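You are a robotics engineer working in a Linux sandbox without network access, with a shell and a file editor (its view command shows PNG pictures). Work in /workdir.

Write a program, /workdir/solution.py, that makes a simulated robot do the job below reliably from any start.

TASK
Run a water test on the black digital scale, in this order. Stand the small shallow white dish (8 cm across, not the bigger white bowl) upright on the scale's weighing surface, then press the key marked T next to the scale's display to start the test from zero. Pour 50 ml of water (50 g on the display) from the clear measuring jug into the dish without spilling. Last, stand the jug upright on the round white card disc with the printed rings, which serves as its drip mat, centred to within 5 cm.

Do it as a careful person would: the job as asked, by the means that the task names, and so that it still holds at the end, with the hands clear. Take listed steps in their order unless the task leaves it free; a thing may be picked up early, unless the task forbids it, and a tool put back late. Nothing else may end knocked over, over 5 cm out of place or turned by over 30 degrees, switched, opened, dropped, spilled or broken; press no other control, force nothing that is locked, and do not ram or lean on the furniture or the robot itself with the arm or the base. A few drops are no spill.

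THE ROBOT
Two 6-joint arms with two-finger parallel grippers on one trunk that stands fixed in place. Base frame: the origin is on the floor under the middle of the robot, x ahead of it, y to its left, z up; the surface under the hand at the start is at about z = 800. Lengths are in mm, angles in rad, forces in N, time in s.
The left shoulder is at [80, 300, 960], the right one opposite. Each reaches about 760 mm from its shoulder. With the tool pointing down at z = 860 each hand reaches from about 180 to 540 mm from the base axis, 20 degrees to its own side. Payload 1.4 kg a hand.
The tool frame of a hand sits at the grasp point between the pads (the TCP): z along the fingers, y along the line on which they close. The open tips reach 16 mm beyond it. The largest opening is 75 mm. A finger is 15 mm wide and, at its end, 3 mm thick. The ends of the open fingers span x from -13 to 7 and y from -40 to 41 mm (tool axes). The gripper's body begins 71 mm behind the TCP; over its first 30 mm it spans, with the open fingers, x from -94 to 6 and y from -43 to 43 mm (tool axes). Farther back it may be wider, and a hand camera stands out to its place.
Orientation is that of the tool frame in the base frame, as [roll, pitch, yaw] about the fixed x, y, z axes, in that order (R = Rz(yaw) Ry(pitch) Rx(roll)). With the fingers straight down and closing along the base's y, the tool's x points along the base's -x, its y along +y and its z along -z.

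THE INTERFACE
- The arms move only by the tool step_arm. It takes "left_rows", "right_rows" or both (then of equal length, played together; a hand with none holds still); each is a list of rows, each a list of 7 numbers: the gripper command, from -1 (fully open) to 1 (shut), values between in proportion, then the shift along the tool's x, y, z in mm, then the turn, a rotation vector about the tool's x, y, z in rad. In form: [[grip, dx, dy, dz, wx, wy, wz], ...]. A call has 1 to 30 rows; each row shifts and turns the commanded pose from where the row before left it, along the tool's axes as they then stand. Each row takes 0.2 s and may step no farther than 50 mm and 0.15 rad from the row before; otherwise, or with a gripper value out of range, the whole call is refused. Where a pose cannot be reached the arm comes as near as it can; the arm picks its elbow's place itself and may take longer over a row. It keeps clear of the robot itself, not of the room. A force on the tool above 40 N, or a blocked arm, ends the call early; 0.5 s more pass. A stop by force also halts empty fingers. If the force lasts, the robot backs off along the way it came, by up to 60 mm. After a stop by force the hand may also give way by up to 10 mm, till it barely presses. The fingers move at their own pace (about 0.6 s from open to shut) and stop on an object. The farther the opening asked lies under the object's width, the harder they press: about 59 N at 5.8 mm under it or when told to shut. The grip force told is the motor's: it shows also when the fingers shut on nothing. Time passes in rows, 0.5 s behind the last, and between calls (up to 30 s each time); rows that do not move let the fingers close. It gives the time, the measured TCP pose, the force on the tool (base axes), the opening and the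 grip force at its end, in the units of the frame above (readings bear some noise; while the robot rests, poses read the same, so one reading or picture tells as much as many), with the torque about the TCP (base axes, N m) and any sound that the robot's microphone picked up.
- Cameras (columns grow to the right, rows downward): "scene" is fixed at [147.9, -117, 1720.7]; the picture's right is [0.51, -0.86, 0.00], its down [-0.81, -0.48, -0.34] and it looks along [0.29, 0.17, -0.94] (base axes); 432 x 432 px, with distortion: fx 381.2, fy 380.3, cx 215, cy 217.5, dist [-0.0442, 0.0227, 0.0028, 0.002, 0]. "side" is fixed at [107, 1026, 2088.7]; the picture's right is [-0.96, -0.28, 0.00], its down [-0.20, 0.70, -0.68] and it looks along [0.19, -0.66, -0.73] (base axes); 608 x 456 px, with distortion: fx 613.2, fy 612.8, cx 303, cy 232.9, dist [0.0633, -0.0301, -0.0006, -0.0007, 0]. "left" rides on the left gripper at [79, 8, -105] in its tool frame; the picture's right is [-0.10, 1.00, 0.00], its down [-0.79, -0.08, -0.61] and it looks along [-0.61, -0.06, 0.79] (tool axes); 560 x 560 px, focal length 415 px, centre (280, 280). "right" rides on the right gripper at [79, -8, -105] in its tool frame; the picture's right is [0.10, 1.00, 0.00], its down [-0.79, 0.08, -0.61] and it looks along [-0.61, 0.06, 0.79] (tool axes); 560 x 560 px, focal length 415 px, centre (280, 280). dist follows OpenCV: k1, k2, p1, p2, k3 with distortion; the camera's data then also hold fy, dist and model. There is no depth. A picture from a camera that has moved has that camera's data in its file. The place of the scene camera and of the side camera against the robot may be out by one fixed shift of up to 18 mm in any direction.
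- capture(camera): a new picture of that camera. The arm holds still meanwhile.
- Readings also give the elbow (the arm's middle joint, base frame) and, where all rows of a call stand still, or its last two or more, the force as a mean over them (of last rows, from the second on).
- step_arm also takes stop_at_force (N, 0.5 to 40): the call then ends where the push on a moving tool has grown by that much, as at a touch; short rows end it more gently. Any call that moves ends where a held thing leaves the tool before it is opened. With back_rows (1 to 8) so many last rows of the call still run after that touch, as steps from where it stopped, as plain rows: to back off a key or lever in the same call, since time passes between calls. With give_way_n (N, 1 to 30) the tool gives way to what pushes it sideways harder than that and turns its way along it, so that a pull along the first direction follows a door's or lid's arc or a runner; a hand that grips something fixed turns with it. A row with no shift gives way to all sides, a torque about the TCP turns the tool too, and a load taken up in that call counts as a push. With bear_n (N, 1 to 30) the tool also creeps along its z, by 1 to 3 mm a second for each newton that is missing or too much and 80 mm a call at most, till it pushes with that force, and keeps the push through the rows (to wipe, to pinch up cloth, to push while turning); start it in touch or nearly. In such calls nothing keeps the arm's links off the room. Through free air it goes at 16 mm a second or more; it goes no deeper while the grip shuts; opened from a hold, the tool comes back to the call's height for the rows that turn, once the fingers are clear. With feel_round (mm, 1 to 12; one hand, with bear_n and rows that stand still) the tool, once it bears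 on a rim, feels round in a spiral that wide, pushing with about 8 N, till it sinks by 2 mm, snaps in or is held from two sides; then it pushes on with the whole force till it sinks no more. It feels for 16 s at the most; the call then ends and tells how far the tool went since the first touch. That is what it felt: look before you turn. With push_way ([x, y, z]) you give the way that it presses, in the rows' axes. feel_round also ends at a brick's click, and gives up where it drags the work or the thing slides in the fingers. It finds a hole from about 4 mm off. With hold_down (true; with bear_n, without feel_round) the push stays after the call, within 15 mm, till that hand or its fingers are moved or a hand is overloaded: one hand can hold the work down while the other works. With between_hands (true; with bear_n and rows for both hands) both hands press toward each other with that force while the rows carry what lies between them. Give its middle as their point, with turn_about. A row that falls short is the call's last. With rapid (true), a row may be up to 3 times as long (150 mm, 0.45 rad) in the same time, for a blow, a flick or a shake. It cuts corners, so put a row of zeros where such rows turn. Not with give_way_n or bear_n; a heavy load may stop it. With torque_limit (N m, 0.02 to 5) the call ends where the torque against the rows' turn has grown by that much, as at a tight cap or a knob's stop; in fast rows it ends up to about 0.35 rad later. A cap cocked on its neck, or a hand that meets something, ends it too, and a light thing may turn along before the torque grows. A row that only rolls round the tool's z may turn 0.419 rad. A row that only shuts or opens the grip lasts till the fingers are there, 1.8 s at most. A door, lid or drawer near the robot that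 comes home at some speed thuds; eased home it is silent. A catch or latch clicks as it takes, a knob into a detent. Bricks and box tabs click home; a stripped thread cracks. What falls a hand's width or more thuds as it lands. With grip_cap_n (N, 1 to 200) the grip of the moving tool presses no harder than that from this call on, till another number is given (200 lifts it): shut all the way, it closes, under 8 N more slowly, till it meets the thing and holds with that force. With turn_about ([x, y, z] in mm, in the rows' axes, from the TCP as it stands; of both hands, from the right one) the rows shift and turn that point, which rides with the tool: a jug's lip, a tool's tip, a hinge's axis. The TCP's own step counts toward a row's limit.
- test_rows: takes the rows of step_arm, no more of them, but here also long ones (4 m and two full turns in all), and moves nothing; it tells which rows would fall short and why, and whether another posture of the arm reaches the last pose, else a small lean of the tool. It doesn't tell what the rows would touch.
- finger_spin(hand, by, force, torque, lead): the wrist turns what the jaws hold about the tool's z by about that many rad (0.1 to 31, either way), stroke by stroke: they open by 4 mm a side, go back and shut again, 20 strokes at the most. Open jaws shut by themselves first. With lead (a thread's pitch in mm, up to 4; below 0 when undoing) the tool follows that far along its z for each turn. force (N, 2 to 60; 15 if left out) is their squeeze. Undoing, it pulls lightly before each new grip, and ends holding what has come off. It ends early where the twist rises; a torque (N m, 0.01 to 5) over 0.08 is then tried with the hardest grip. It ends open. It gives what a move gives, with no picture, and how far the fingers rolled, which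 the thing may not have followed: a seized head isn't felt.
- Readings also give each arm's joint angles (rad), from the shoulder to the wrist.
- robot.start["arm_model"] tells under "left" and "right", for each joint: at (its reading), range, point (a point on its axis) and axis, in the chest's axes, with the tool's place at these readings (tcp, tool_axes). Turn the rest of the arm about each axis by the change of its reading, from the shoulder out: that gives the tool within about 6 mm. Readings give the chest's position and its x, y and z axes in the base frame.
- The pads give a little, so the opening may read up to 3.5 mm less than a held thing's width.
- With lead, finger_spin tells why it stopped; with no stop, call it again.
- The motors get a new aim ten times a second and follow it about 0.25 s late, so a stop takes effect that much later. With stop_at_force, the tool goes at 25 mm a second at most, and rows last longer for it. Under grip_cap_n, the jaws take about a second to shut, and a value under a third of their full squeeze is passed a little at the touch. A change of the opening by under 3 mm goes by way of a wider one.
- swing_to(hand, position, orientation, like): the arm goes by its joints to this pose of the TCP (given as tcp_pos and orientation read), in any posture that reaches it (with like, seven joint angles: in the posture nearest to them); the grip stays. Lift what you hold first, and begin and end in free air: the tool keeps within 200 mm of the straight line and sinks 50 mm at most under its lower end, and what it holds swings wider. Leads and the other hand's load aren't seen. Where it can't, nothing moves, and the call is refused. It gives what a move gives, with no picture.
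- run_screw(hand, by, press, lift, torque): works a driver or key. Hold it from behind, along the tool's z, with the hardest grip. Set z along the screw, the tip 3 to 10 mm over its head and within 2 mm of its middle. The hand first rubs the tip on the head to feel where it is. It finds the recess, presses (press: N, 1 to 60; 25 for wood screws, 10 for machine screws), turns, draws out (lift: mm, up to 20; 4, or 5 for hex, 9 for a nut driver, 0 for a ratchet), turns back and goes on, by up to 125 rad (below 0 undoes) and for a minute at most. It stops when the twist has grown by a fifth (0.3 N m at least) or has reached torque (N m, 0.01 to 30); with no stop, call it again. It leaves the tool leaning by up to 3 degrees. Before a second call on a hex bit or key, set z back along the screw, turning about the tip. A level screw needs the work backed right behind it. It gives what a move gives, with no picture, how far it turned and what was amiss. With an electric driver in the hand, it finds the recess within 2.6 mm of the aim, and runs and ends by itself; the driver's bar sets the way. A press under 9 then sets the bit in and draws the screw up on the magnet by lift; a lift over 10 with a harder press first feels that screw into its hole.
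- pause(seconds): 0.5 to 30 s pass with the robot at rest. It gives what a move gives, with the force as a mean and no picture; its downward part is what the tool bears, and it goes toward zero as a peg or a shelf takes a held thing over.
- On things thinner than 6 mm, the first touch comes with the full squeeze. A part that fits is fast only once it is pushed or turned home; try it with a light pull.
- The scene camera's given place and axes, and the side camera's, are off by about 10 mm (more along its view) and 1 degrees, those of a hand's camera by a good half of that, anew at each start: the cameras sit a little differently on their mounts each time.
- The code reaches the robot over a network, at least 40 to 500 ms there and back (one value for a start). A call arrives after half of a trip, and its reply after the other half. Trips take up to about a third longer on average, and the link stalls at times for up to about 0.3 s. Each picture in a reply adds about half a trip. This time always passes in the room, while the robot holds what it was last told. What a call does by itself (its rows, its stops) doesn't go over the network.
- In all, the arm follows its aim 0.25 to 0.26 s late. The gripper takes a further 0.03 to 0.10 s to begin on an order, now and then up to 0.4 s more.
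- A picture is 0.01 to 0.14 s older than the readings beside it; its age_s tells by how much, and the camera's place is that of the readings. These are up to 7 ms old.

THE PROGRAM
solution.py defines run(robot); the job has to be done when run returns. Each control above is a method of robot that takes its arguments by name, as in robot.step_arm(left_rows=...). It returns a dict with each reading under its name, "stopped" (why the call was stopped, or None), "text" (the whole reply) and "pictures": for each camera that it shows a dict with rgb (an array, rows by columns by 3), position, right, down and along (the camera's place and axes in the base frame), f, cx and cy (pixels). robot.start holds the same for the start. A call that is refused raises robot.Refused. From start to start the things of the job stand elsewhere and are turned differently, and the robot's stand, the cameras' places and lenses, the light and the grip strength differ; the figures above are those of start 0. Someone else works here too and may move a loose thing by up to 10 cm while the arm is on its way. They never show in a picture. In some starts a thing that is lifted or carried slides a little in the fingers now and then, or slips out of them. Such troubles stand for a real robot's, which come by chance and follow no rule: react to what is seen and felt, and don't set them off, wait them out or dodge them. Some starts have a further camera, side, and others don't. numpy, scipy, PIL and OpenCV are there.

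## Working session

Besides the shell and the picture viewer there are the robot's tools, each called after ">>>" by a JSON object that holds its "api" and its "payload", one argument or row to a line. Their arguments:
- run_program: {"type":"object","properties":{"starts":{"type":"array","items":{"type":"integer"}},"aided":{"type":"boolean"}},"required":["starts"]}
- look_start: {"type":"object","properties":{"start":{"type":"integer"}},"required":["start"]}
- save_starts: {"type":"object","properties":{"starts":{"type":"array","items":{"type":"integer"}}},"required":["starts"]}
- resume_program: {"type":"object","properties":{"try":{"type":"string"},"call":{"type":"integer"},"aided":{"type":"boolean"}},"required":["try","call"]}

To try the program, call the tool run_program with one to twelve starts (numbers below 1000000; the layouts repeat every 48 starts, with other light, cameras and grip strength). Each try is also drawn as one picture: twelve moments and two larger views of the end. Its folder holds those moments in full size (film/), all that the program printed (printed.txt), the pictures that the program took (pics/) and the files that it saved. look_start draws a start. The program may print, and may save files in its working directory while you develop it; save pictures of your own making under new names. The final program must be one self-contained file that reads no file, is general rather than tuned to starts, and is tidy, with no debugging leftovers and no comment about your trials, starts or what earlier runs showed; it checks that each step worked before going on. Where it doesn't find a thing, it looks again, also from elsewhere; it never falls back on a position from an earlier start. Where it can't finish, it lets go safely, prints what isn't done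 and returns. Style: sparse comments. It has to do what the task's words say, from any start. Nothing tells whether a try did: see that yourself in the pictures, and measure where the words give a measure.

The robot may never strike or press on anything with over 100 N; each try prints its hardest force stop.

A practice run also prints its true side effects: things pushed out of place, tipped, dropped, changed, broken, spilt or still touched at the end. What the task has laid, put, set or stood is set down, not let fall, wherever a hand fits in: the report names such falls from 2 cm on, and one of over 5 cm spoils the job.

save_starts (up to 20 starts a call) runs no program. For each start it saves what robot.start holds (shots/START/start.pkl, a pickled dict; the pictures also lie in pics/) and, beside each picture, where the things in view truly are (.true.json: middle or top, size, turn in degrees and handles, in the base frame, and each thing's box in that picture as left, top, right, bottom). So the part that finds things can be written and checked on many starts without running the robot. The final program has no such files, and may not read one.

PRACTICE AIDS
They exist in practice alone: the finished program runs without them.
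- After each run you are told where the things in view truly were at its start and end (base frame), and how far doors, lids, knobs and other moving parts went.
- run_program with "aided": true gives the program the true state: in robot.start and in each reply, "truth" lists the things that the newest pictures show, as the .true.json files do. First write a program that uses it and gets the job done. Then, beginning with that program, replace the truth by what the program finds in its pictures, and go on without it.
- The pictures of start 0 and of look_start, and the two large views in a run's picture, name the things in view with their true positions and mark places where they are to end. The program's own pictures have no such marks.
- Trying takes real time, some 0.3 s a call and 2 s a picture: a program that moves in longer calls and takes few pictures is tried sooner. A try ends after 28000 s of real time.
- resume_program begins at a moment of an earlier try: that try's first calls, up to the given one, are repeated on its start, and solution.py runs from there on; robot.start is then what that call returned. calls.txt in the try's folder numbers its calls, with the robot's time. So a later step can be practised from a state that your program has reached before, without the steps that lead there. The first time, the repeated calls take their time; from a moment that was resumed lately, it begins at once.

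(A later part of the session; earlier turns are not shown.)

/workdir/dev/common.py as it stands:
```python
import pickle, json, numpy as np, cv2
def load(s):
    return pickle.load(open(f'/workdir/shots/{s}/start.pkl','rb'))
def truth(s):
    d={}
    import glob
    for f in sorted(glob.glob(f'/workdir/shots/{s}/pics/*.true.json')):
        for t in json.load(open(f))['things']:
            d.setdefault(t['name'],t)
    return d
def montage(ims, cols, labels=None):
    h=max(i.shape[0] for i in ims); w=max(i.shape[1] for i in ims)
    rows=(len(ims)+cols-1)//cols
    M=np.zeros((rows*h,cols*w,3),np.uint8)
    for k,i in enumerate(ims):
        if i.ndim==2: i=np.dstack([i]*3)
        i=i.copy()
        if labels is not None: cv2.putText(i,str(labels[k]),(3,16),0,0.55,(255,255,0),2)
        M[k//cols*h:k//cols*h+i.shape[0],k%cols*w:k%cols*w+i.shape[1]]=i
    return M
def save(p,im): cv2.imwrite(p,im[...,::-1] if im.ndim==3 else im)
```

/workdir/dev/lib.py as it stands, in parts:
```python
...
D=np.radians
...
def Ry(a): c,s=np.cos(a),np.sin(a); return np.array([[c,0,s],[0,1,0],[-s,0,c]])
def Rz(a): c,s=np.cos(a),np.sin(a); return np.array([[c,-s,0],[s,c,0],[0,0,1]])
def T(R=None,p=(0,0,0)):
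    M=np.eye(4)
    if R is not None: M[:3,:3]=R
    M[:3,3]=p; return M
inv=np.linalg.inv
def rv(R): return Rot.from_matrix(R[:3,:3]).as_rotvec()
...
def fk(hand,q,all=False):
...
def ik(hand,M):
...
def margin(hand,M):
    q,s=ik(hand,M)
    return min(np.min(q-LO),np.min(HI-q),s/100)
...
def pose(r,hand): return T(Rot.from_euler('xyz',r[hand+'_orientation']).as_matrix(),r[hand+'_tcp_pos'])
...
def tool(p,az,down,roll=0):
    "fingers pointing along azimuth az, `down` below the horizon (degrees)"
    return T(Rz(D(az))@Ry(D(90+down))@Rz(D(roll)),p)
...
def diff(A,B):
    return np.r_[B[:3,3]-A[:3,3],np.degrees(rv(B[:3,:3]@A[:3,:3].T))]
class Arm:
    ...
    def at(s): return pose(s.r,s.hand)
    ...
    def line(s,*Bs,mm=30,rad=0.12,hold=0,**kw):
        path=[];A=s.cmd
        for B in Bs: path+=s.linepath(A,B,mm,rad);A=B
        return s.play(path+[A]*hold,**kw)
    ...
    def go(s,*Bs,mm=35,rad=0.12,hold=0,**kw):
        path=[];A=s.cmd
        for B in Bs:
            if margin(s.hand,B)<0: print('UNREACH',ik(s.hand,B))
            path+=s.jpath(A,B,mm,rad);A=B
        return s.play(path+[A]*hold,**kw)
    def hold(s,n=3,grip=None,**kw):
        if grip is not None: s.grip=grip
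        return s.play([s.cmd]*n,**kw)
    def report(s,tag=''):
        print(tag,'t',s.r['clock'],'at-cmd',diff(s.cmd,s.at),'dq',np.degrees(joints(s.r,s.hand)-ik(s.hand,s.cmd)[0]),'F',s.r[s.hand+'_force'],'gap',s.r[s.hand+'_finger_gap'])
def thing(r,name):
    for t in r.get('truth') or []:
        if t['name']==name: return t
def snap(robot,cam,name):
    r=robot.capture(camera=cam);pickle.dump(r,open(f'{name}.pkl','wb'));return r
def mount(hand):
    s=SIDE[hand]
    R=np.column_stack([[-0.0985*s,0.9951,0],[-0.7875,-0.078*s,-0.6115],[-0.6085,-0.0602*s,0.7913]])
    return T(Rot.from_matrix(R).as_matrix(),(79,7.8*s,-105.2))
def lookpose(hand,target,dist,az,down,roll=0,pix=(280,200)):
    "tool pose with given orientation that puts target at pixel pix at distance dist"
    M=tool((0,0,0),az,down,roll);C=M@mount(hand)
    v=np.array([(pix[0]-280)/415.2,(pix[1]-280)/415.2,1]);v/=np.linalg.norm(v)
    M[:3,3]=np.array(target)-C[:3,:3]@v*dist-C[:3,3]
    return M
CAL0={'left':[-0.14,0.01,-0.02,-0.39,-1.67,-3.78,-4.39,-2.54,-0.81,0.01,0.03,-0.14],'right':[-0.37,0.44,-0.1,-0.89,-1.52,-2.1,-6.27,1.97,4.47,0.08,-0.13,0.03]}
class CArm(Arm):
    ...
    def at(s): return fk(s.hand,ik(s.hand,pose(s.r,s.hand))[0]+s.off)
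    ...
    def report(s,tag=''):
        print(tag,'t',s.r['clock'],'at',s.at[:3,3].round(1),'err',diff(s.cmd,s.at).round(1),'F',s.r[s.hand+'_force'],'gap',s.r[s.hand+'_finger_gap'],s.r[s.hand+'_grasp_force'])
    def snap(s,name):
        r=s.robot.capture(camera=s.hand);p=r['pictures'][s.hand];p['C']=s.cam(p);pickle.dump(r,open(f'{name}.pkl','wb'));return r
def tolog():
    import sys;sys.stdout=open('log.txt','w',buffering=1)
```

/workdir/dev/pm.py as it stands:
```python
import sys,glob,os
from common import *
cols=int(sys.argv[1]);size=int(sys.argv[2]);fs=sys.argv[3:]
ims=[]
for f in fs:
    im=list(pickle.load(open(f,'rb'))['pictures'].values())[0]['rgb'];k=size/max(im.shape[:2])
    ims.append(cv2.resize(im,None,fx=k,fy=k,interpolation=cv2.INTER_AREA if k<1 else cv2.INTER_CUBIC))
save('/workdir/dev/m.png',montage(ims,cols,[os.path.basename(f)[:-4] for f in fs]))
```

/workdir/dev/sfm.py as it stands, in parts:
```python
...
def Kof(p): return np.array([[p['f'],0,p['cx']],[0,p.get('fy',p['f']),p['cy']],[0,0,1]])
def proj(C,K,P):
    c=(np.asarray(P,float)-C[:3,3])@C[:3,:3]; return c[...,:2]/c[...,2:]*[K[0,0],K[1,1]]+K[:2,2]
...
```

View /workdir/dev/m.png

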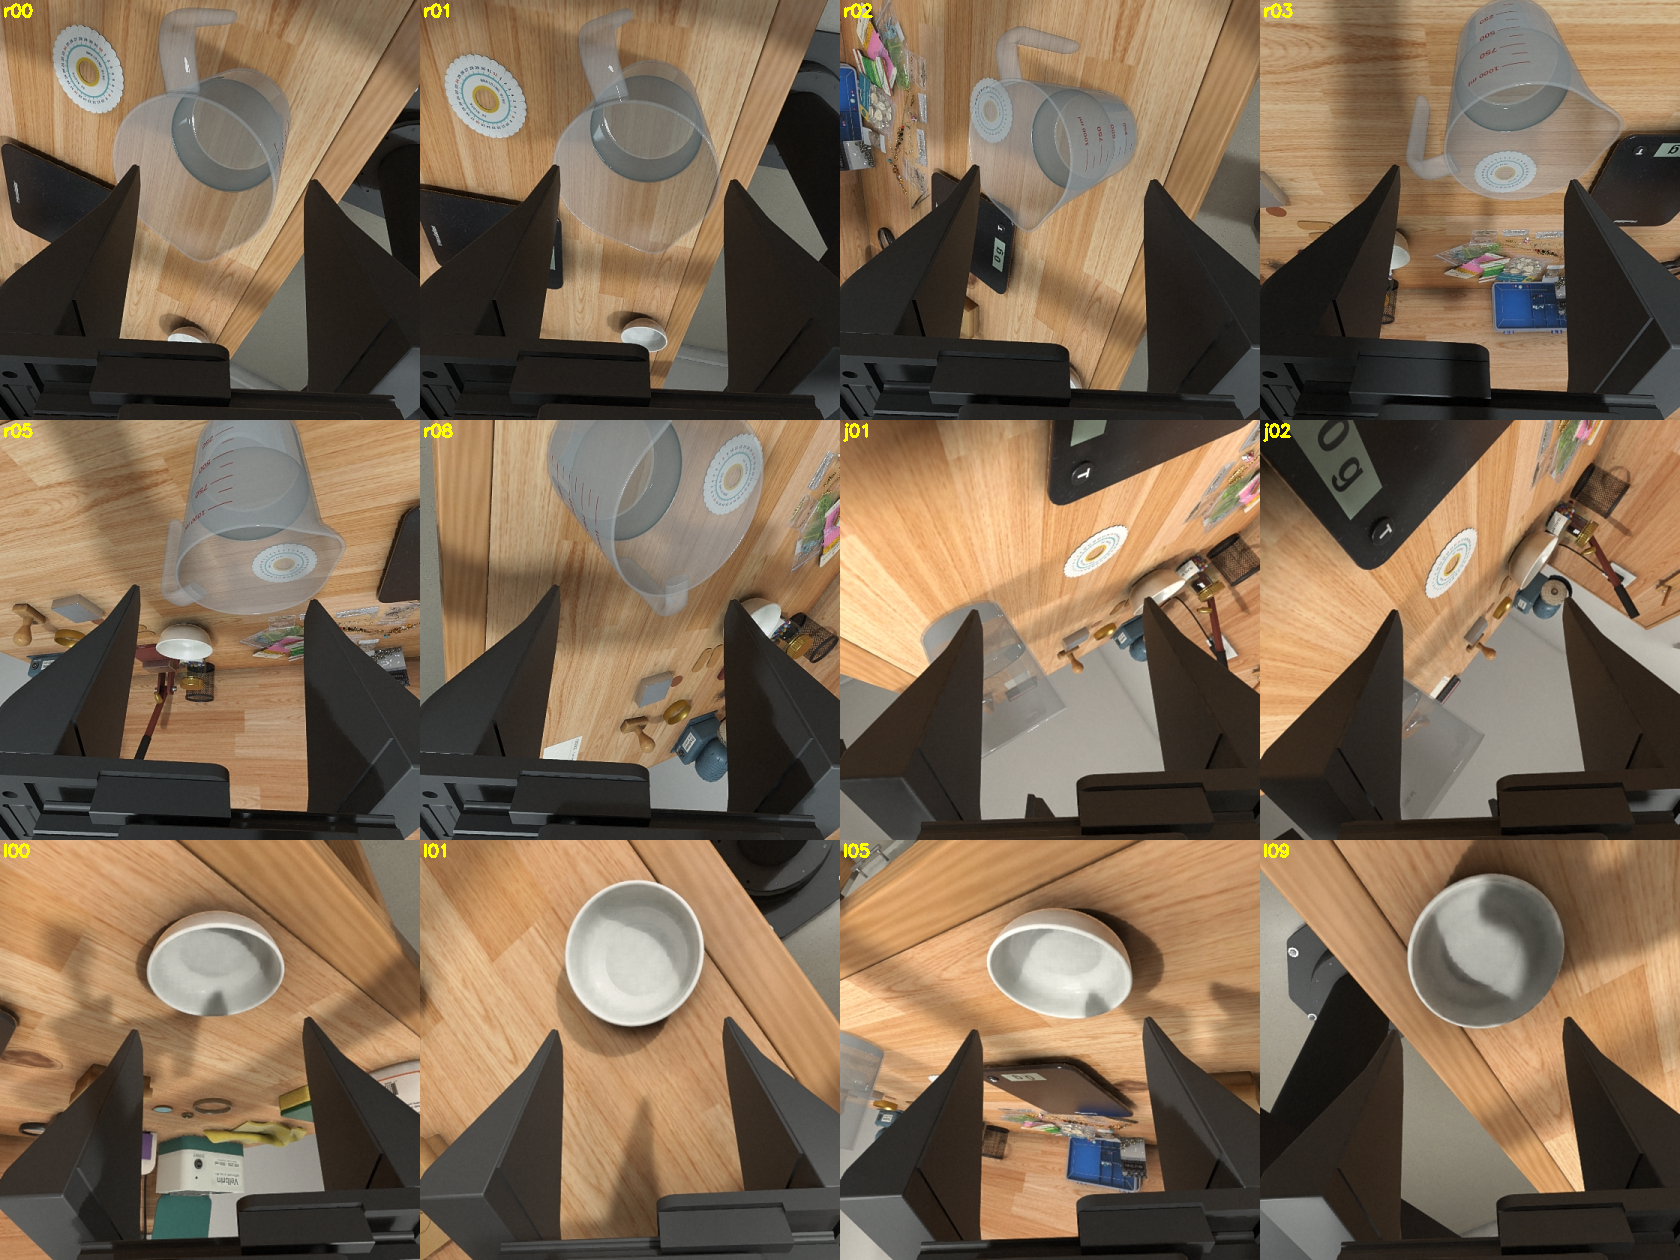

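```bash
cd /workdir/dev; cat > geo.py <<'E'
from sfm import *
def plane(p,O,ex,ey,xs,ys,res=0.35,grid=10):
    X,Y=np.meshgrid(np.arange(xs[0],xs[1],res),np.arange(ys[1],ys[0],-res))
    P=np.array(O)+X[...,None]*np.array(ex)+Y[...,None]*np.array(ey);uv=proj(p['C'],Kof(p),P).astype(np.float32)
    o=cv2.remap(p['rgb'],uv[...,0],uv[...,1],cv2.INTER_CUBIC)
    for x in range(-300,300,grid):
        for y in range(-300,300,grid):
            cv2.circle(o,(int((x-xs[0])/res),int((ys[1]-y)/res)),2 if x%50==0 and y%50==0 else 1,(0,0,255) if x==0 or y==0 else (0,120,0),-1)
    return o
def pic(f): return list(pickle.load(open(f,'rb'))['pictures'].values())[0]
if __name__=='__main__':
    d='../runs/006_start0/';u=np.array([np.cos(D(-68)),np.sin(D(-68)),0]);v=np.array([-u[1],u[0],0]);z=np.array([0,0,1.])
    O=np.array([438,-217,800.])
    ims=[plane(pic(d+f'r0{k}.pkl'),O,u,z,(-100,100),(-10,160)) for k in(2,3,4)]+[plane(pic(d+f'r0{k}.pkl'),O+z*145,u,v,(-100,100),(-85,85)) for k in(0,1,3)]
    save('m.png',montage(ims,3))
E
python3 geo.py
```

```text
(no output)
```

View /workdir/dev/m.png

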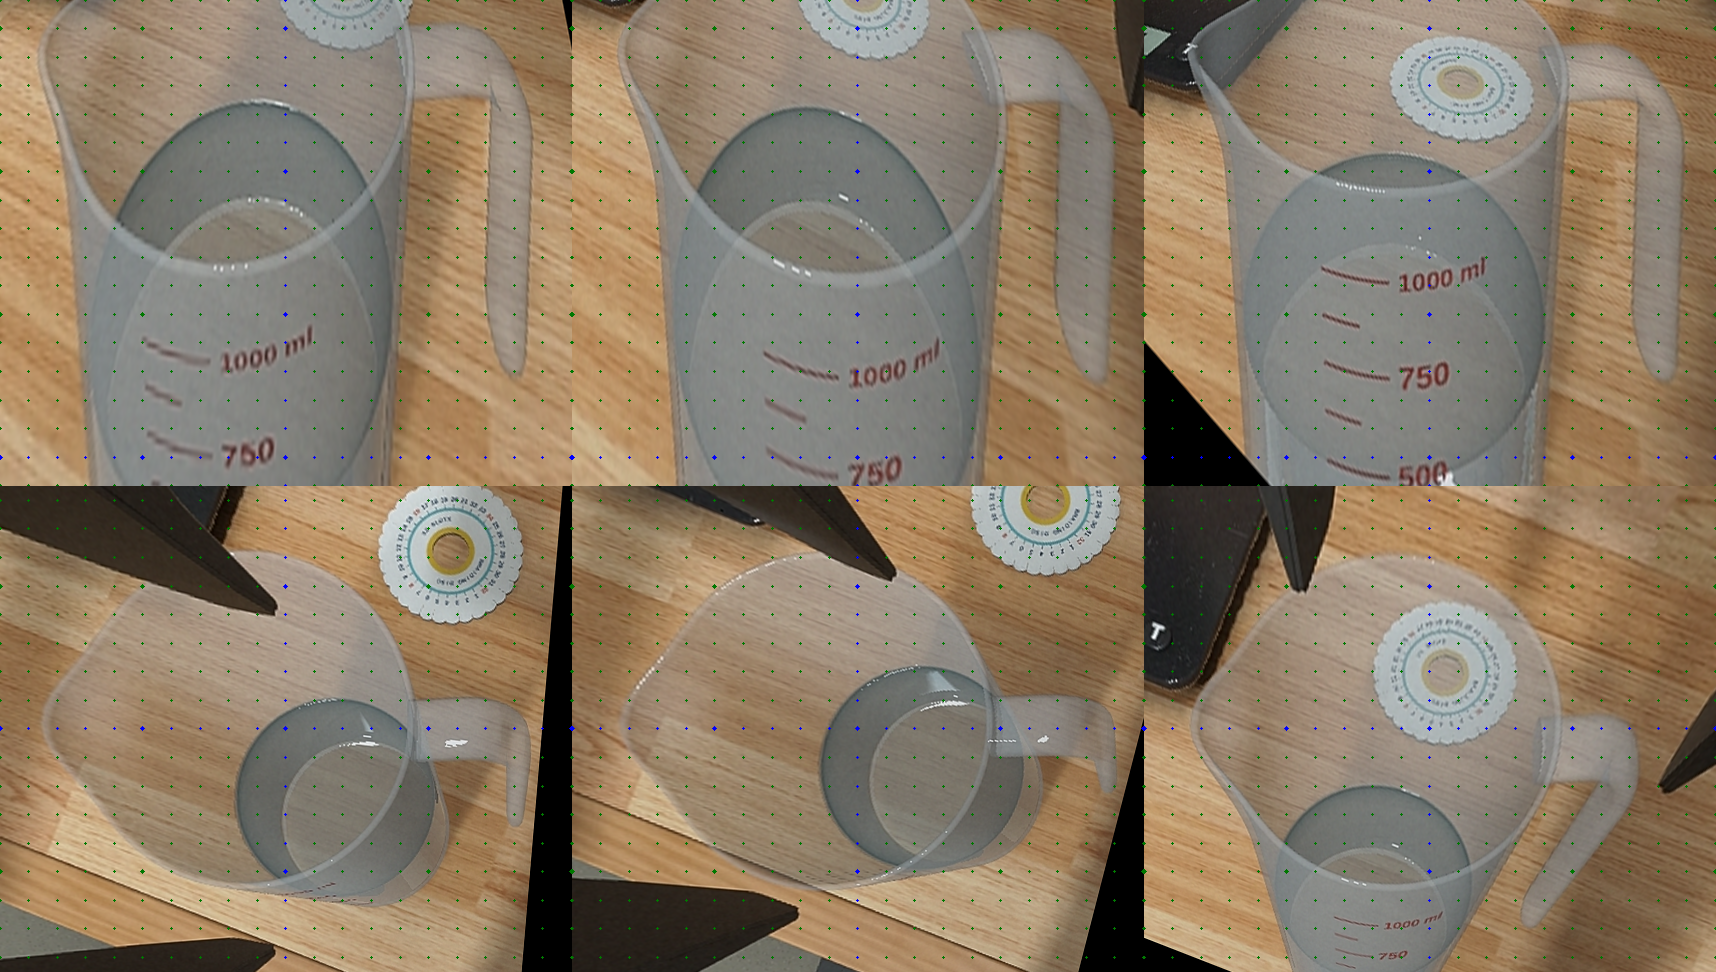

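```bash
cd /workdir/dev; cat > reach.py <<'E'
from lib import *
LIP=np.array([-72,0,145.])
def jugpose(lip,az,tilt):
    "spout pointing along az, tilted"
    R=Rz(D(az+180))@Ry(-D(tilt));return T(R,np.array(lip)-R@LIP)
def grasps():
    G={}
    for ph in(0,20,40,60,90):
        for fl in(0,180): G[f'R{ph}/{fl}']=tool((93,0,115),180,ph,fl)
    for ph in(0,20,40):
        for sd in(90,-90):
            for fl in(0,180): G[f'S{ph}/{sd}/{fl}']=tool((93,0,95),sd,ph,fl)
    for sd in(90,-90):
        for fl in(90,-90): G[f'V/{sd}/{fl}']=tool((75,0,134),sd,0,fl)
    for al in(40,90,-40,-90):
        for ph in(45,90,135):
            for fl in(0,180): G[f'W{al}/{ph}/{fl}']=T(Rz(D(al)))@tool((58,0,125),90,ph,fl)
    return G
if __name__=='__main__':
  for n,g in grasps().items():
    best=(0,0)
    for az in range(-180,180,10):
        for d in range(900,500,-10):
            if d<=best[0]: break
            if all(margin('right',jugpose((60+d,-300,900),az,t)@g)>0.08 for t in(68,55,40)): best=(d,az);break
    b2=(0,0)
    for az in range(-180,180,10):
        for d in range(950,500,-10):
            if d<=b2[0]: break
            if all(margin('right',T(Rz(D(az+180)),(60+d,-300,z))@g)>0.08 for z in(800,840)): b2=(d,az);break
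    if best[0]>640:
        M=jugpose((60+best[0],-300,900),best[1],57)@g
        print(n,'pour',best,'stand',b2,'q',np.degrees(ik('right',M)[0]).round(),'camz',(M@mount('right'))[2,3].round(),'upright camz',(g@mount('right'))[2,3].round())
E
python3 reach.py
```

```text
S0/90/0 pour (770, 60) stand (790, 60) q [  0.  63.  50. -24.  30. -57.] camz 975.0 upright camz 16.0
S0/-90/0 pour (770, -70) stand (790, -60) q [  3.  65.  48. -22. -17.  57.] camz 962.0 upright camz 16.0
S20/90/0 pour (720, 70) stand (750, 50) q [  0.  59.  48.  -4.  36. -51.] camz 997.0 upright camz 57.0
S20/-90/0 pour (720, -90) stand (750, -70) q [  5.  63.  40.  -3. -12.  56.] camz 984.0 upright camz 57.0
S40/90/0 pour (660, 80) stand (680, 50) q [  0.  58.  41.  19.  42. -44.] camz 1022.0 upright camz 102.0
S40/-90/0 pour (660, -90) stand (680, -60) q [  1.  57.  43.  14. -31.  50.] camz 1008.0 upright camz 102.0
V/90/90 pour (770, 60) stand (800, 50) q [ -2.  59.  54. -23.  28.  33.] camz 947.0 upright camz 126.0
V/-90/-90 pour (770, -70) stand (800, -60) q [  5.  62.  49. -21. -15. -33.] camz 955.0 upright camz 142.0
W40/135/180 pour (690, -130) stand (630, -120) q [  1.  59.  61. -30. -16.  40.] camz 922.0 upright camz 144.0
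W90/135/180 pour (710, -150) stand (630, -170) q [ -1.  74.  51. -49. -30.   7.] camz 850.0 upright camz 144.0
W-40/45/0 pour (690, 100) stand (630, 100) q [  6.  64.  52. -26.  53. -40.] camz 932.0 upright camz 144.0
W-90/45/0 pour (710, 150) stand (630, 150) q [  1.  74.  51. -49.  30.  -7.] camz 850.0 upright camz 144.0
```

```bash
cd /workdir/dev; cat >> lib.py <<'E'
def tr(r,name):
    t=thing(r,name)
    return None if t is None else (t.get('centre'),t.get('yaw'),t.get('tilt'),t.get('foot_top_z'),{k:v for k,v in t.items() if k not in('name','centre','yaw','tilt','foot_top_z','box','size','handles','moves','axis','shut_open')})
def up(dz,dx=0,dy=0): return T(None,(dx,dy,dz))
def back(d): return T(None,(0,0,-d))
def settle(A,M,n=2,**kw):
    for k in range(n):
        E=M@inv(A.at);C=T(E[:3,:3]@A.cmd[:3,:3],A.cmd[:3,3]+M[:3,3]-A.at[:3,3]);A.line(C,**kw)
E
cat > ../solution.py <<'E'
import sys,os; sys.path.insert(0,'/workdir/dev')
from lib import *
def run(robot):
    tolog()
    L,R=CArm(robot,'left',CAL0['left']),CArm(robot,'right',CAL0['right'])
    R.line(T(None,(0,-40,35))@R.cmd);R.report()
    R.go(tool((480,-380,1050),-10,55,0));R.report()
    L.line(T(None,(0,0,60))@L.cmd);L.report()
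    robot.capture(camera='scene')
    az=-20;dish=np.array([378,207,800.])
    G=T(Rz(D(az)),dish)@tool((-37,0,24),0,60,90)
    L.grip=0.1
    L.go(G@back(60));L.snap('a0');L.line(G,mm=15);settle(L,G,1);L.report('at dish');L.snap('a1')
    L.hold(5,1,grip_cap_n=20);L.report('gripped');print(tr(L.r,'dip dish'));L.snap('a2')
    L.line(up(50)@L.cmd);L.report('lifted');r=L.snap('a3');print(tr(r,'dip dish'))
    G=T(Rz(D(-35)),(658,40,818))@tool((-37,0,24),0,60,90)
    L.go(up(30)@G);L.report('over');r=L.snap('a4');print(tr(r,'dip dish'))
    L.line(up(8)@G,mm=10);L.report('down');print(tr(L.r,'dip dish'))
    for k in range(5):
        L.line(up(-3)@L.cmd,mm=10);L.report('down');print(tr(L.r,'dip dish'))
    L.snap('a5')
    L.hold(5,0.2);L.report('released');print(tr(L.r,'dip dish'))
    L.line(L.cmd@back(50));r=L.snap('a6');print(tr(r,'dip dish'))
    # key
    L.grip=1
    K=tool((554,-15,821),-30,60,0)@back(16)
    L.go(up(40)@K);L.line(up(15)@K);settle(L,up(15)@K,2);L.report('over key');r=L.snap('a7')
    for k in range(8):
        L.line(up(-3)@L.cmd,mm=10);L.report('press');print(tr(L.r,'kitchen scale tare button'),[l for l in L.r['text'].split('\n') if 'sound' in l or 'hear' in l])
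    L.snap('a8')
    L.line(up(40)@L.cmd);L.grip=-1
    L.go(lookpose('left',(590,40,830),300,-25,70,90,(280,150)));L.snap('a9')
    # rim grasp
    J=T(Rz(D(-68)),(433.1,-205,800))
    g=T(Rz(D(-68+180+0)))
    G=T(Rz(D(22)),(433.1,-205,800))@T(Rz(D(-35)))@tool((0,-57,130),0,65,0)
    R.grip=0
    R.go(up(55)@G);R.line(G,mm=15);settle(R,G,1);R.report('at rim');R.snap('b0')
    R.hold(6,1);R.report('gripped');print(tr(R.r,'measuring jug'))
    R.line(up(25)@R.cmd,mm=6);R.report('lifted');r=R.snap('b1');print(tr(r,'measuring jug'))
    J2=T(Rz(D(-85)),(500,-250,800))
    R.line(up(25)@J2@inv(J)@G,mm=12,rad=.05);R.report('moved');print(tr(R.r,'measuring jug'))
    R.line(up(-2)@J2@inv(J)@G,mm=6);R.report('set');print(tr(R.r,'measuring jug'))
    R.hold(5,0);R.line(up(50)@R.cmd);r=R.snap('b2');print(tr(r,'measuring jug'))
E
```

```text
(no output)
```

>>> {"api": "run_program", "payload": {
  "starts": [0],
  "aided": true
}}

```text
start 0: the program ran to its end; ended at 64 s after 54 calls; force stops 0; side effects: none; picture: runs/007_start0/film.png
truly, at the start (base frame, mm): dip dish middle [378.0, 207.0, 815.0], turned 29.0 degrees; kitchen scale pan top [658.0, 40.0, 818.0], turned -90.0 degrees; kitchen scale tare button middle [554.0, -15.0, 819.0], slid to -0.0 (shut 0.0, open 2.0); measuring jug middle [438.0, -217.0, 872.0], turned -68.0 degrees; braiding disc middle [618.0, -185.0, 801.0], turned 141.0 degrees; spray bottle middle [405.0, 525.0, 935.0], turned -180.0 degrees; gift box lid middle [645.0, 255.0, 824.0], turned -86.0 degrees; gift box middle [645.0, 255.0, 815.0], turned -86.0 degrees; sponge middle [515.0, 525.0, 816.0]; spray bottle trigger middle [442.0, 525.0, 1025.0], turned to -0.0 degrees (shut 0.0, open 20.0); silver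 bangle middle [645.0, 430.0, 804.0], turned -90.0 degrees; steel bench block middle [645.0, -570.0, 810.0], turned -85.0 degrees; eye pin middle [793.0, -204.0, 801.0], turned -87.0 degrees; bead bowl middle [795.0, -410.0, 826.0], turned -90.0 degrees; resin pendant middle [713.0, 373.0, 803.0], turned -30.0 degrees; eye pin bag middle [818.0, -208.0, 801.0], turned -90.0 degrees
truly, at the end (base frame, mm): dip dish middle [651.0, 32.0, 833.0], turned 3.0 degrees; kitchen scale pan top [658.0, 40.0, 818.0], turned -90.0 degrees; kitchen scale tare button middle [554.0, -15.0, 819.0], slid to -0.0 (shut 0.0, open 2.0); measuring jug middle [490.0, -267.0, 872.0], turned -84.0 degrees; braiding disc middle [618.0, -185.0, 801.0], turned 141.0 degrees; kitchen scale middle [640.0, 40.0, 809.0], turned -90.0 degrees; gift box lid middle [645.0, 255.0, 824.0], turned -86.0 degrees; gift box middle [645.0, 255.0, 815.0], turned -86.0 degrees; tweezers middle [812.0, 57.0, 803.0], turned -90.0 degrees; copper wire reel middle [740.0, 285.0, 810.0], turned -90.0 degrees; tweezer leg middle [823.0, 59.0, 803.0], turned to -0.0 degrees (shut 0.0, open 8.0); head pin bag middle [831.0, 5.0, 803.0], turned -90.0 degrees; crimp tube packet middle [803.0, -68.0, 804.0], turned -90.0 degrees; steel bench block middle [645.0, -570.0, 810.0], turned -85.0 degrees; bead bowl middle [795.0, -410.0, 826.0], turned -90.0 degrees; resin pendant middle [713.0, 373.0, 803.0], turned -30.0 degrees
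truly, parts that move: kitchen scale tare button slides from 0 (shut) to 2 (open) mm: -0 at the start, -0 to 2 on the way, -0 at the end; spray bottle trigger turns from 0 (shut) to 20 (open) degrees: -0 at the start, -0 to -0 on the way, -0 at the end; tweezer leg turns from 0 (shut) to 8 (open) degrees: -0 at the start, -0 to -0 on the way, -0 at the end; head pin bag zip turns from 0 (shut) to 80 (open) degrees: -0 at the start, -0 to -0 on the way, -0 at the end
```

```bash
cd /workdir/dev; d=$(ls -d ../runs/* | tail -1); cat $d/log.txt; python3 pm.py 4 400 $d/a[1-9].pkl $d/b?.pkl; tail -2 $d/calls.txt
```

```text
 t 1.1 at [ 502.5 -337.6  914.6] err [ 1.   1.3  5.1 -0.2 -0.8 -0.2] F [-9.7, 1.4, -1.6] gap 74.9 0.1
 t 2.9 at [ 480.1 -377.1 1046.8] err [ 0.1  2.9 -3.2 -0.1  0.5  0.7] F [6.3, -0.9, 4.3] gap 74.9 0.1
 t 4.1 at [398.  301.4 939.5] err [-0.5  0.7 -4.3  0.1  0.9  0.1] F [5.1, 0.3, 0.0] gap 74.9 0.1
at dish t 11.6 at [342.8 220.6 822.9] err [-1.  -0.4 -0.3  0.1 -0.1  0.4] F [-1.9, -0.9, 2.0] gap 33.9 0.0
gripped t 15.1 at [343.7 220.7 823. ] err [-0.1 -0.3 -0.2  0.1 -0.1  0.2] F [-1.4, 0.3, 1.2] gap 10.2 24.1
([377.0, 200.0, 817.0], 17.0, 6, [797.0, 838.0], {})
lifted t 16.6 at [338.8 223.3 866.6] err [-5.   2.3 -6.6  0.7  1.4  0.1] F [-2.0, -0.2, -3.9] gap 10.2 23.6
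([371.0, 202.0, 859.0], 17.0, 4, [840.0, 878.0], {})
over t 20.0 at [622.9  62.3 870.6] err [-4.8  1.1 -1.4  0.4  0.9  0.5] F [-10.7, 4.0, -0.8] gap 10.2 24.3
([649.0, 31.0, 863.0], 2.0, 5, [843.0, 882.0], {})
down t 21.6 at [625.1  61.2 851.9] err [-2.6 -0.   1.9  0.2  0.5  0.5] F [-5.5, 2.4, 0.2] gap 10.2 23.5
([651.0, 30.0, 844.0], 2.0, 5, [824.0, 864.0], {})
down t 22.4 at [625.4  61.3 850.1] err [-2.3  0.1  3.1  0.2  0.5  0.5] F [0.0, 0.2, 1.0] gap 10.2 24.0
([651.0, 30.0, 842.0], 2.0, 5, [822.0, 863.0], {})
down t 23.3 at [624.8  61.7 846. ] err [-2.9  0.5  2.   0.2  0.5  0.5] F [0.8, -0.5, 1.3] gap 10.2 23.5
([651.0, 30.0, 839.0], 2.0, 5, [818.0, 859.0], {})
down t 24.2 at [625.1  61.2 842.9] err [-2.6 -0.   1.9  0.3  0.5  0.4] F [5.0, -3.0, 0.8] gap 10.2 24.1
([651.0, 30.0, 835.0], 2.0, 5, [815.0, 855.0], {})
down t 25.2 at [626.4  61.3 842.7] err [-1.3  0.1  4.7  0.1  0.3  0.3] F [5.5, -2.2, 1.0] gap 10.2 24.1
([652.0, 29.0, 835.0], 2.0, 6, [815.0, 855.0], {})
down t 26.1 at [627.1  60.7 842.1] err [-0.6 -0.5  7.1  0.  -0.   0.2] F [-1.2, 0.6, 1.5] gap 10.2 23.9
([653.0, 29.0, 835.0], 2.0, 6, [815.0, 856.0], {})
released t 28.3 at [628.5  60.1 842.2] err [ 0.8 -1.1  7.2 -0.  -0.3  0.2] F [-2.7, 0.5, 1.0] gap 30.4 0.1
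([654.0, 28.0, 833.0], 2.0, 0, [818.0, 848.0], {})
([651.0, 32.0, 833.0], 3.0, 0, [818.0, 848.0], {})
over key t 35.9 at [546.9  -9.9 846.9] err [ 0.9  0.3  4.6 -0.5 -0.5 -0. ] F [-4.7, 3.3, 0.5] gap 0.0 45.2
press t 37.2 at [546.4 -10.1 845.5] err [ 0.4  0.1  6.2 -0.4 -0.4 -0.1] F [-3.4, 2.5, 1.6] gap 0.0 45.2
([554.0, -15.0, 819.0], None, None, None, {'now': -0.0}) []
press t 38.1 at [548.1 -10.9 845.7] err [ 2.1 -0.7  9.4 -0.7 -0.8 -0.1] F [1.3, 1.0, 1.4] gap 0.0 44.9
([554.0, -15.0, 819.0], None, None, None, {'now': -0.0}) []
press t 39.1 at [547.7 -11.1 841.3] err [ 1.7 -0.9  8.  -0.7 -0.8 -0.1] F [6.4, -2.7, 0.7] gap 0.0 46.0
([554.0, -15.0, 819.0], None, None, None, {'now': -0.0}) []
press t 40.0 at [547.9 -10.8 838.6] err [ 1.9 -0.6  8.3 -0.5 -0.6 -0. ] F [3.1, -1.0, 2.4] gap 0.0 45.0
([554.0, -15.0, 819.0], None, None, None, {'now': 0.1}) []
press t 40.9 at [547.9 -10.7 837.5] err [ 1.9 -0.5 10.2 -0.6 -0.7 -0.1] F [1.5, -0.1, 2.9] gap 0.0 45.1
([554.0, -15.0, 818.0], None, None, None, {'now': 0.8}) ['heard: click']
press t 41.8 at [547.8 -11.2 836.1] err [ 1.8 -0.9 11.8 -0.6 -0.8 -0. ] F [8.2, -4.7, 4.6] gap 0.0 45.3
([554.0, -15.0, 817.0], None, None, None, {'now': 2.0}) []
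press t 42.7 at [548.  -10.8 835.6] err [ 2.  -0.6 14.3 -0.5 -0.7 -0. ] F [4.4, -2.5, 5.1] gap 0.0 45.7
([554.0, -15.0, 817.0], None, None, None, {'now': 2.0}) []
press t 43.6 at [548.1 -10.7 835.4] err [ 2.1 -0.5 17.1 -0.6 -0.8 -0. ] F [1.9, -1.2, 5.4] gap 0.0 45.8
([554.0, -15.0, 817.0], None, None, None, {'now': 2.0}) []
at rim t 52.7 at [ 420.  -261.   927.5] err [ 0.6 -0.3  2.7  0.2 -0.3  0.1] F [-0.3, -0.4, 2.2] gap 38.1 0.1
gripped t 55.1 at [ 420.2 -258.8  927.9] err [ 0.8  1.9  3.2  0.5 -0.3  0.3] F [-0.2, -0.6, 0.5] gap 3.5 58.6
([437.0, -220.0, 873.0], -68.0, 0, [800.0, 945.0], {})
lifted t 56.7 at [ 406.  -264.4  935. ] err [-13.3  -3.7 -14.7  -1.1   3.7  -0.2] F [-4.8, -0.6, -6.1] gap 3.5 59.0
([418.0, -228.0, 876.0], -68.0, 5, [798.0, 954.0], {})
moved t 59.0 at [ 455.  -301.2  937.5] err [-16.5  -1.9 -17.5  -1.    4.9   0.7] F [-8.8, 0.1, -9.8] gap 3.5 59.2
([476.0, -270.0, 879.0], -84.0, 5, [799.0, 958.0], {})
set t 60.6 at [ 466.5 -299.3  929.9] err [-5.   0.1  1.9 -0.2  1.8  0.8] F [3.8, -0.7, 5.6] gap 3.5 59.8
([492.0, -267.0, 874.0], -84.0, 2, [799.0, 949.0], {})
([490.0, -267.0, 872.0], -84.0, 0, [800.0, 945.0], {})
53 63.7 s step_arm
54 63.9 s capture
```

View /workdir/dev/m.png

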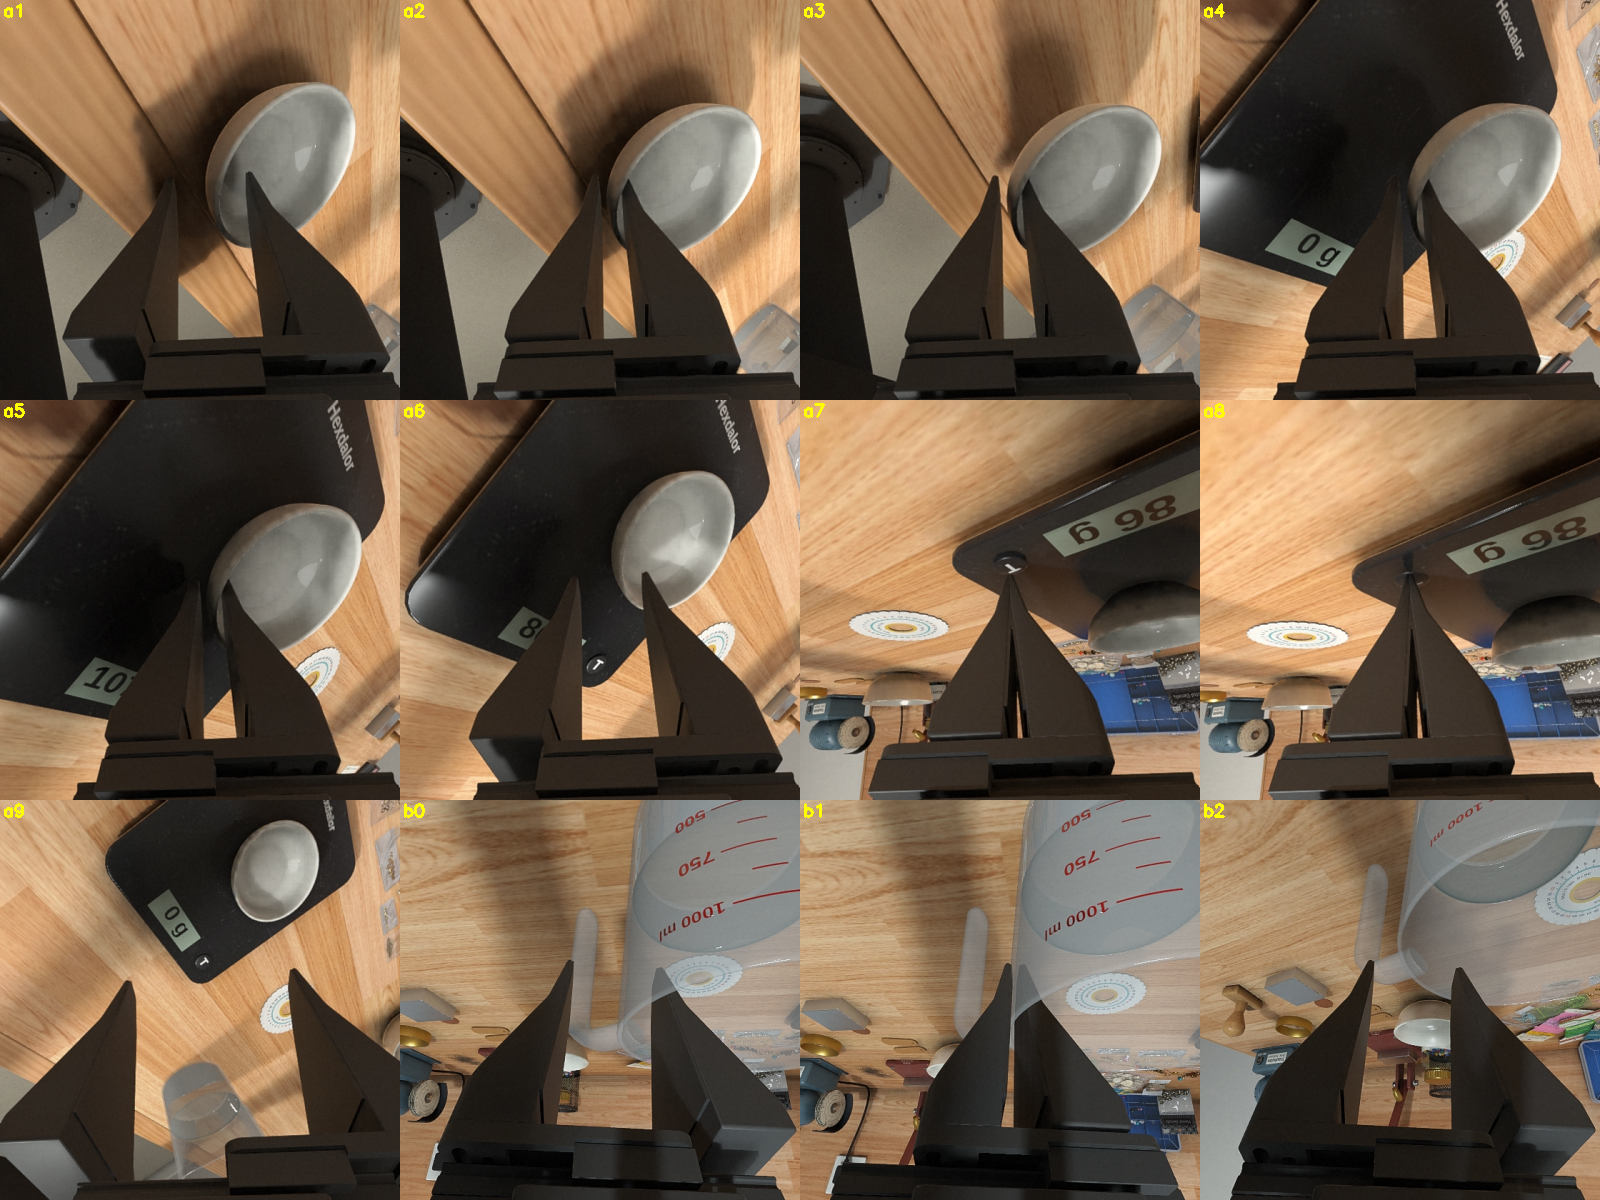

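```bash
cd /workdir/dev; cat >> lib.py <<'E'
KP=np.array([80,80,80,10,10,10.])
AX=[2,1,1,1,0,2]
def torque(hand,q,w,c):
    F=fk(hand,q,True);P=(F[-1]@np.r_[c,1])[:3]
    return np.array([np.cross((P-F[j][:3,3])/1000,[0,0,-w])@F[j][:3,AX[j]] for j in range(6)])
class JArm(CArm):
    def __init__(s,robot,hand,cal,grip=-1):
        CArm.__init__(s,robot,hand,cal,grip);s.w=0;s.com=np.zeros(3);s.trim=np.zeros(6);s.sent=pose(s.r,hand);s.wnow=0
    def raw(s,M,w):
        q=ik(s.hand,M)[0]
        return fk(s.hand,q-s.off-torque(s.hand,q,w,s.com)/KP+s.trim)
    def play(s,path,**kw):
        ws=np.linspace(s.wnow,s.w,len(path)+1)[1:];s.wnow=s.w
        for i in range(0,len(path),30):
            rows=[]
            for M,w in zip(path[i:i+30],ws[i:]):
                N=s.raw(M,w)
                if min(margin(s.hand,N),margin(s.hand,M))<0.002: print('UNREACH',ik(s.hand,M))
                d=inv(s.sent)@N;rows.append([s.grip,*map(float,d[:3,3]),*map(float,rv(d))]);s.cmd=M;s.sent=N
            s.r=s.robot.step_arm(**{s.hand+'_rows':rows},**kw)
            ex=[l for l in s.r['text'].split('\n') if 'reach' in l or 'heard' in l]
            if ex: print(ex)
            if s.r['stopped']: print('STOP',s.r['stopped']);break
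        return s.r
    def err(s): return ik(s.hand,s.at)[0]-ik(s.hand,s.cmd)[0]
    def settle(s,n=1):
        for k in range(n): s.trim-=s.err()*0.8;s.hold(2)
    def report(s,tag=''):
        q=ik(s.hand,s.cmd)[0]
        print(tag,'t',s.r['clock'],'err',diff(s.cmd,s.at).round(1),'dq',np.degrees(s.err()).round(1),'q',np.degrees(q).round(),'gap',s.r[s.hand+'_finger_gap'],s.r[s.hand+'_grasp_force'])
LIP=np.array([-72,0,145.])
def jugpose(lip,az,tilt):
    R=Rz(D(az+180))@Ry(-D(tilt));return T(R,np.array(lip)-R@LIP)
def jugrep(R,g):
    J=R.at@inv(g);c=J@[13,0,72.5,1]
    print('   pred',c[:3].round(),round(np.degrees(np.arctan2(J[1,0],J[0,0]))),round(np.degrees(np.arccos(J[2,2])),1),'true',tr(R.r,'measuring jug'))
E
cat > ../solution.py <<'E'
import sys,os; sys.path.insert(0,'/workdir/dev')
from lib import *
def run(robot):
    tolog()
    L,R=JArm(robot,'left',CAL0['left']),JArm(robot,'right',CAL0['right'],0)
    robot.capture(camera='scene')
    J=T(Rz(D(-84)),(488.6,-254.1,800))
    g=tool((93,0,112),90,5,0)
    G=J@g
    R.line(up(30)@R.cmd)
    R.go(up(110)@J@tool((93,0,112),90,30,0)@back(40),J@tool((93,0,112),90,25,0)@back(60));R.report('pre');R.snap('c0')
    R.line(G@back(45));R.settle();R.report('pre');R.snap('c1')
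    R.line(G,mm=10);R.settle();R.report('at');R.snap('c2')
    R.hold(6,1);R.report('gripped');jugrep(R,g)
    R.w=6;R.com=(inv(g)@[0,0,40,1])[:3];R.hold(8);R.report('ff');jugrep(R,g)
    R.line(up(40)@G,mm=6);R.report('lift');jugrep(R,g);R.snap('c3')
    R.settle(2);R.report('lift');jugrep(R,g)
    lip=np.array([648,22,905.]);az=85
    R.line(jugpose(lip+[0,-30,90],az,0)@g,mm=12,rad=.04);R.report('near');jugrep(R,g)
    R.line(jugpose(lip+[0,0,40],az,30)@g,mm=12,rad=.04);R.report('30');jugrep(R,g);L.snap('d0')
    R.line(jugpose(lip,az,44)@g,mm=8,rad=.03);R.settle(2);R.report('44');jugrep(R,g);L.snap('d1');R.snap('c4')
    snap(robot,'scene','s');snap(robot,'side','s2')
E
```

```text
(no output)
```

>>> {"api": "resume_program", "payload": {
  "try": "007_start0",
  "call": 53,
  "aided": true
}}

```text
start 0: the program ran to its end; ended at 98 s after 26 calls; force stops 0; side effects: jug tipped; jug is still touched; picture: runs/008_start0/film.png
truly, at the start (base frame, mm): dip dish middle [378.0, 207.0, 815.0], turned 29.0 degrees; kitchen scale pan top [658.0, 40.0, 818.0], turned -90.0 degrees; kitchen scale tare button middle [554.0, -15.0, 819.0], slid to -0.0 (shut 0.0, open 2.0); measuring jug middle [438.0, -217.0, 872.0], turned -68.0 degrees; braiding disc middle [618.0, -185.0, 801.0], turned 141.0 degrees; spray bottle middle [405.0, 525.0, 935.0], turned -180.0 degrees; gift box lid middle [645.0, 255.0, 824.0], turned -86.0 degrees; gift box middle [645.0, 255.0, 815.0], turned -86.0 degrees; sponge middle [515.0, 525.0, 816.0]; spray bottle trigger middle [442.0, 525.0, 1025.0], turned to -0.0 degrees (shut 0.0, open 20.0); silver bangle middle [645.0, 430.0, 804.0], turned -90.0 degrees; steel bench block middle [645.0, -570.0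, 810.0], turned -85.0 degrees; eye pin middle [793.0, -204.0, 801.0], turned -87.0 degrees; bead bowl middle [795.0, -410.0, 826.0], turned -90.0 degrees; resin pendant middle [713.0, 373.0, 803.0], turned -30.0 degrees; eye pin bag middle [818.0, -208.0, 801.0], turned -90.0 degrees
truly, at the end (base frame, mm): dip dish middle [651.0, 32.0, 833.0], turned 3.0 degrees; kitchen scale pan top [658.0, 40.0, 818.0], turned -90.0 degrees; kitchen scale tare button middle [554.0, -15.0, 819.0], slid to -0.0 (shut 0.0, open 2.0); measuring jug middle [649.0, -90.0, 913.0], turned -89.0 degrees; braiding disc middle [618.0, -185.0, 801.0], turned 141.0 degrees; kitchen scale middle [640.0, 40.0, 809.0], turned -90.0 degrees; crimp bead packet middle [795.0, -146.0, 802.0], turned -90.0 degrees; gift box lid middle [645.0, 255.0, 824.0], turned -86.0 degrees; crimp tube packet middle [803.0, -68.0, 804.0], turned -90.0 degrees; gift box middle [645.0, 255.0, 815.0], turned -86.0 degrees; eye pin bag middle [818.0, -208.0, 801.0], turned -90.0 degrees; head pin bag middle [831.0, 5.0, 803.0], turned -90.0 degrees; cord hank middle [857.0, -199.0, 807.0], turned -90.0 degrees; green zip bag middle [862.0, -209.0, 807.0], turned -90.0 degrees; tweezers middle [812.0, 57.0, 803.0], turned -90.0 degrees; tweezer leg middle [823.0, 59.0, 803.0], turned to -0.0 degrees (shut 0.0, open 8.0)
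truly, parts that move: kitchen scale tare button slides from 0 (shut) to 2 (open) mm: -0 at the start, -0 to 2 on the way, -0 at the end; spray bottle trigger turns from 0 (shut) to 20 (open) degrees: -0 at the start, -0 to -0 on the way, -0 at the end; tweezer leg turns from 0 (shut) to 8 (open) degrees: -0 at the start, -0 to -0 on the way, -0 at the end; head pin bag zip turns from 0 (shut) to 80 (open) degrees: -0 at the start, -0 to -0 on the way, -0 at the end
```

```bash
cd /workdir/dev; d=$(ls -d ../runs/* | tail -1); cat $d/log.txt; python3 pm.py 4 400 $d/c[1-4].pkl $d/d?.pkl $d/s*.pkl; tail -6 $d/calls.txt
```

```text
pre t 68.1 err [ 1.3  0.6 10.8 -0.3 -1.3  0.1] dq [ 0.2 -1.5 -0.5  0.6  0.1  0.1] q [-15.  -7. 145. -21. -19.  -9.] gap 37.4 0.0
pre t 70.8 err [-0.2 -0.1  2.9 -0.1 -0.6  0. ] dq [-0.1 -0.2  0.2 -0.6 -0.2  0.1] q [-16.  13. 160. -78. -22.  -2.] gap 37.4 0.0
at t 73.9 err [-0.3 -1.3  0.3 -0.1 -0.1 -0.3] dq [-0.1 -0.1  0.1 -0.1  0.2 -0. ] q [-13.  20. 150. -75. -19.  -2.] gap 37.4 0.2
gripped t 76.3 err [ 0.  -1.8 -1.6 -0.8  0.4 -0. ] dq [-0.2 -0.1 -0.2  0.8 -0.  -1. ] q [-13.  20. 150. -75. -19.  -2.] gap 9.9 59.0
   pred [ 490. -269.  870.] -84 0.9 true ([496.0, -268.0, 873.0], -79.0, 1, [799.0, 946.0], {})
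ff t 79.0 err [ 1.   0.1  0.1 -0.   0.2 -0.1] dq [ 0.1 -0.1 -0.3  0.6  0.3 -0.1] q [-13.  20. 150. -75. -19.  -2.] gap 9.9 59.2
   pred [ 491. -267.  873.] -84 0.2 true ([497.0, -266.0, 874.0], -79.0, 1, [799.0, 948.0], {})
lift t 81.2 err [-0.1  0.3 -5.9  0.1  0.8 -0.1] dq [ 0.1  0.7  0.   0.1  0.3 -0.1] q [-13.   9. 148. -62. -19.  -2.] gap 9.9 58.6
   pred [ 489. -267.  907.] -84 0.9 true ([495.0, -265.0, 908.0], -79.0, 2, [832.0, 983.0], {})
lift t 83.7 err [-0.5  0.2 -1.8  0.3  0.4  0.2] dq [-0.1  0.1 -0.   0.3 -0.4  0.1] q [-13.   9. 148. -62. -19.  -2.] gap 9.9 59.0
   pred [ 489. -267.  911.] -84 0.5 true ([494.0, -263.0, 912.0], -78.0, 1, [837.0, 987.0], {})
near t 88.2 err [-0.7 -0.8 12.  -0.1 -1.7  0.8] dq [-0.3 -1.3  0.8 -1.3 -1.1 -0.8] q [ 19.  33. 109. -46.  24.   2.] gap 9.9 58.2
   pred [640. -93. 935.] -94 1.7 true ([647.0, -95.0, 933.0], -89.0, 2, [859.0, 1007.0], {})
30 t 91.7 err [-0.7 -0.6  9.4 -0.  -1.1  0.2] dq [-0.  -0.9  0.3 -0.7 -0.2 -0.6] q [ 26.  34.  98. -37.  34. -27.] gap 9.9 58.9
   pred [639. -88. 934.] -95 30.0 true ([647.0, -90.0, 932.0], -89.0, 30, [825.0, 1039.0], {})
44 t 96.6 err [ 0.9  0.4  2.9 -0.2 -0.3  0. ] dq [ 0.   0.  -0.3 -0.2  0.  -0.5] q [ 29.  39.  94. -38.  38. -41.] gap 9.6 59.3
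   pred [640. -89. 915.] -95 44.2 true ([649.0, -90.0, 913.0], -89.0, 43, [798.0, 1027.0], {})
74 95.5 s step_arm
75 96.6 s step_arm
76 96.8 s capture
77 97.1 s capture
78 97.3 s capture
79 97.6 s capture
```

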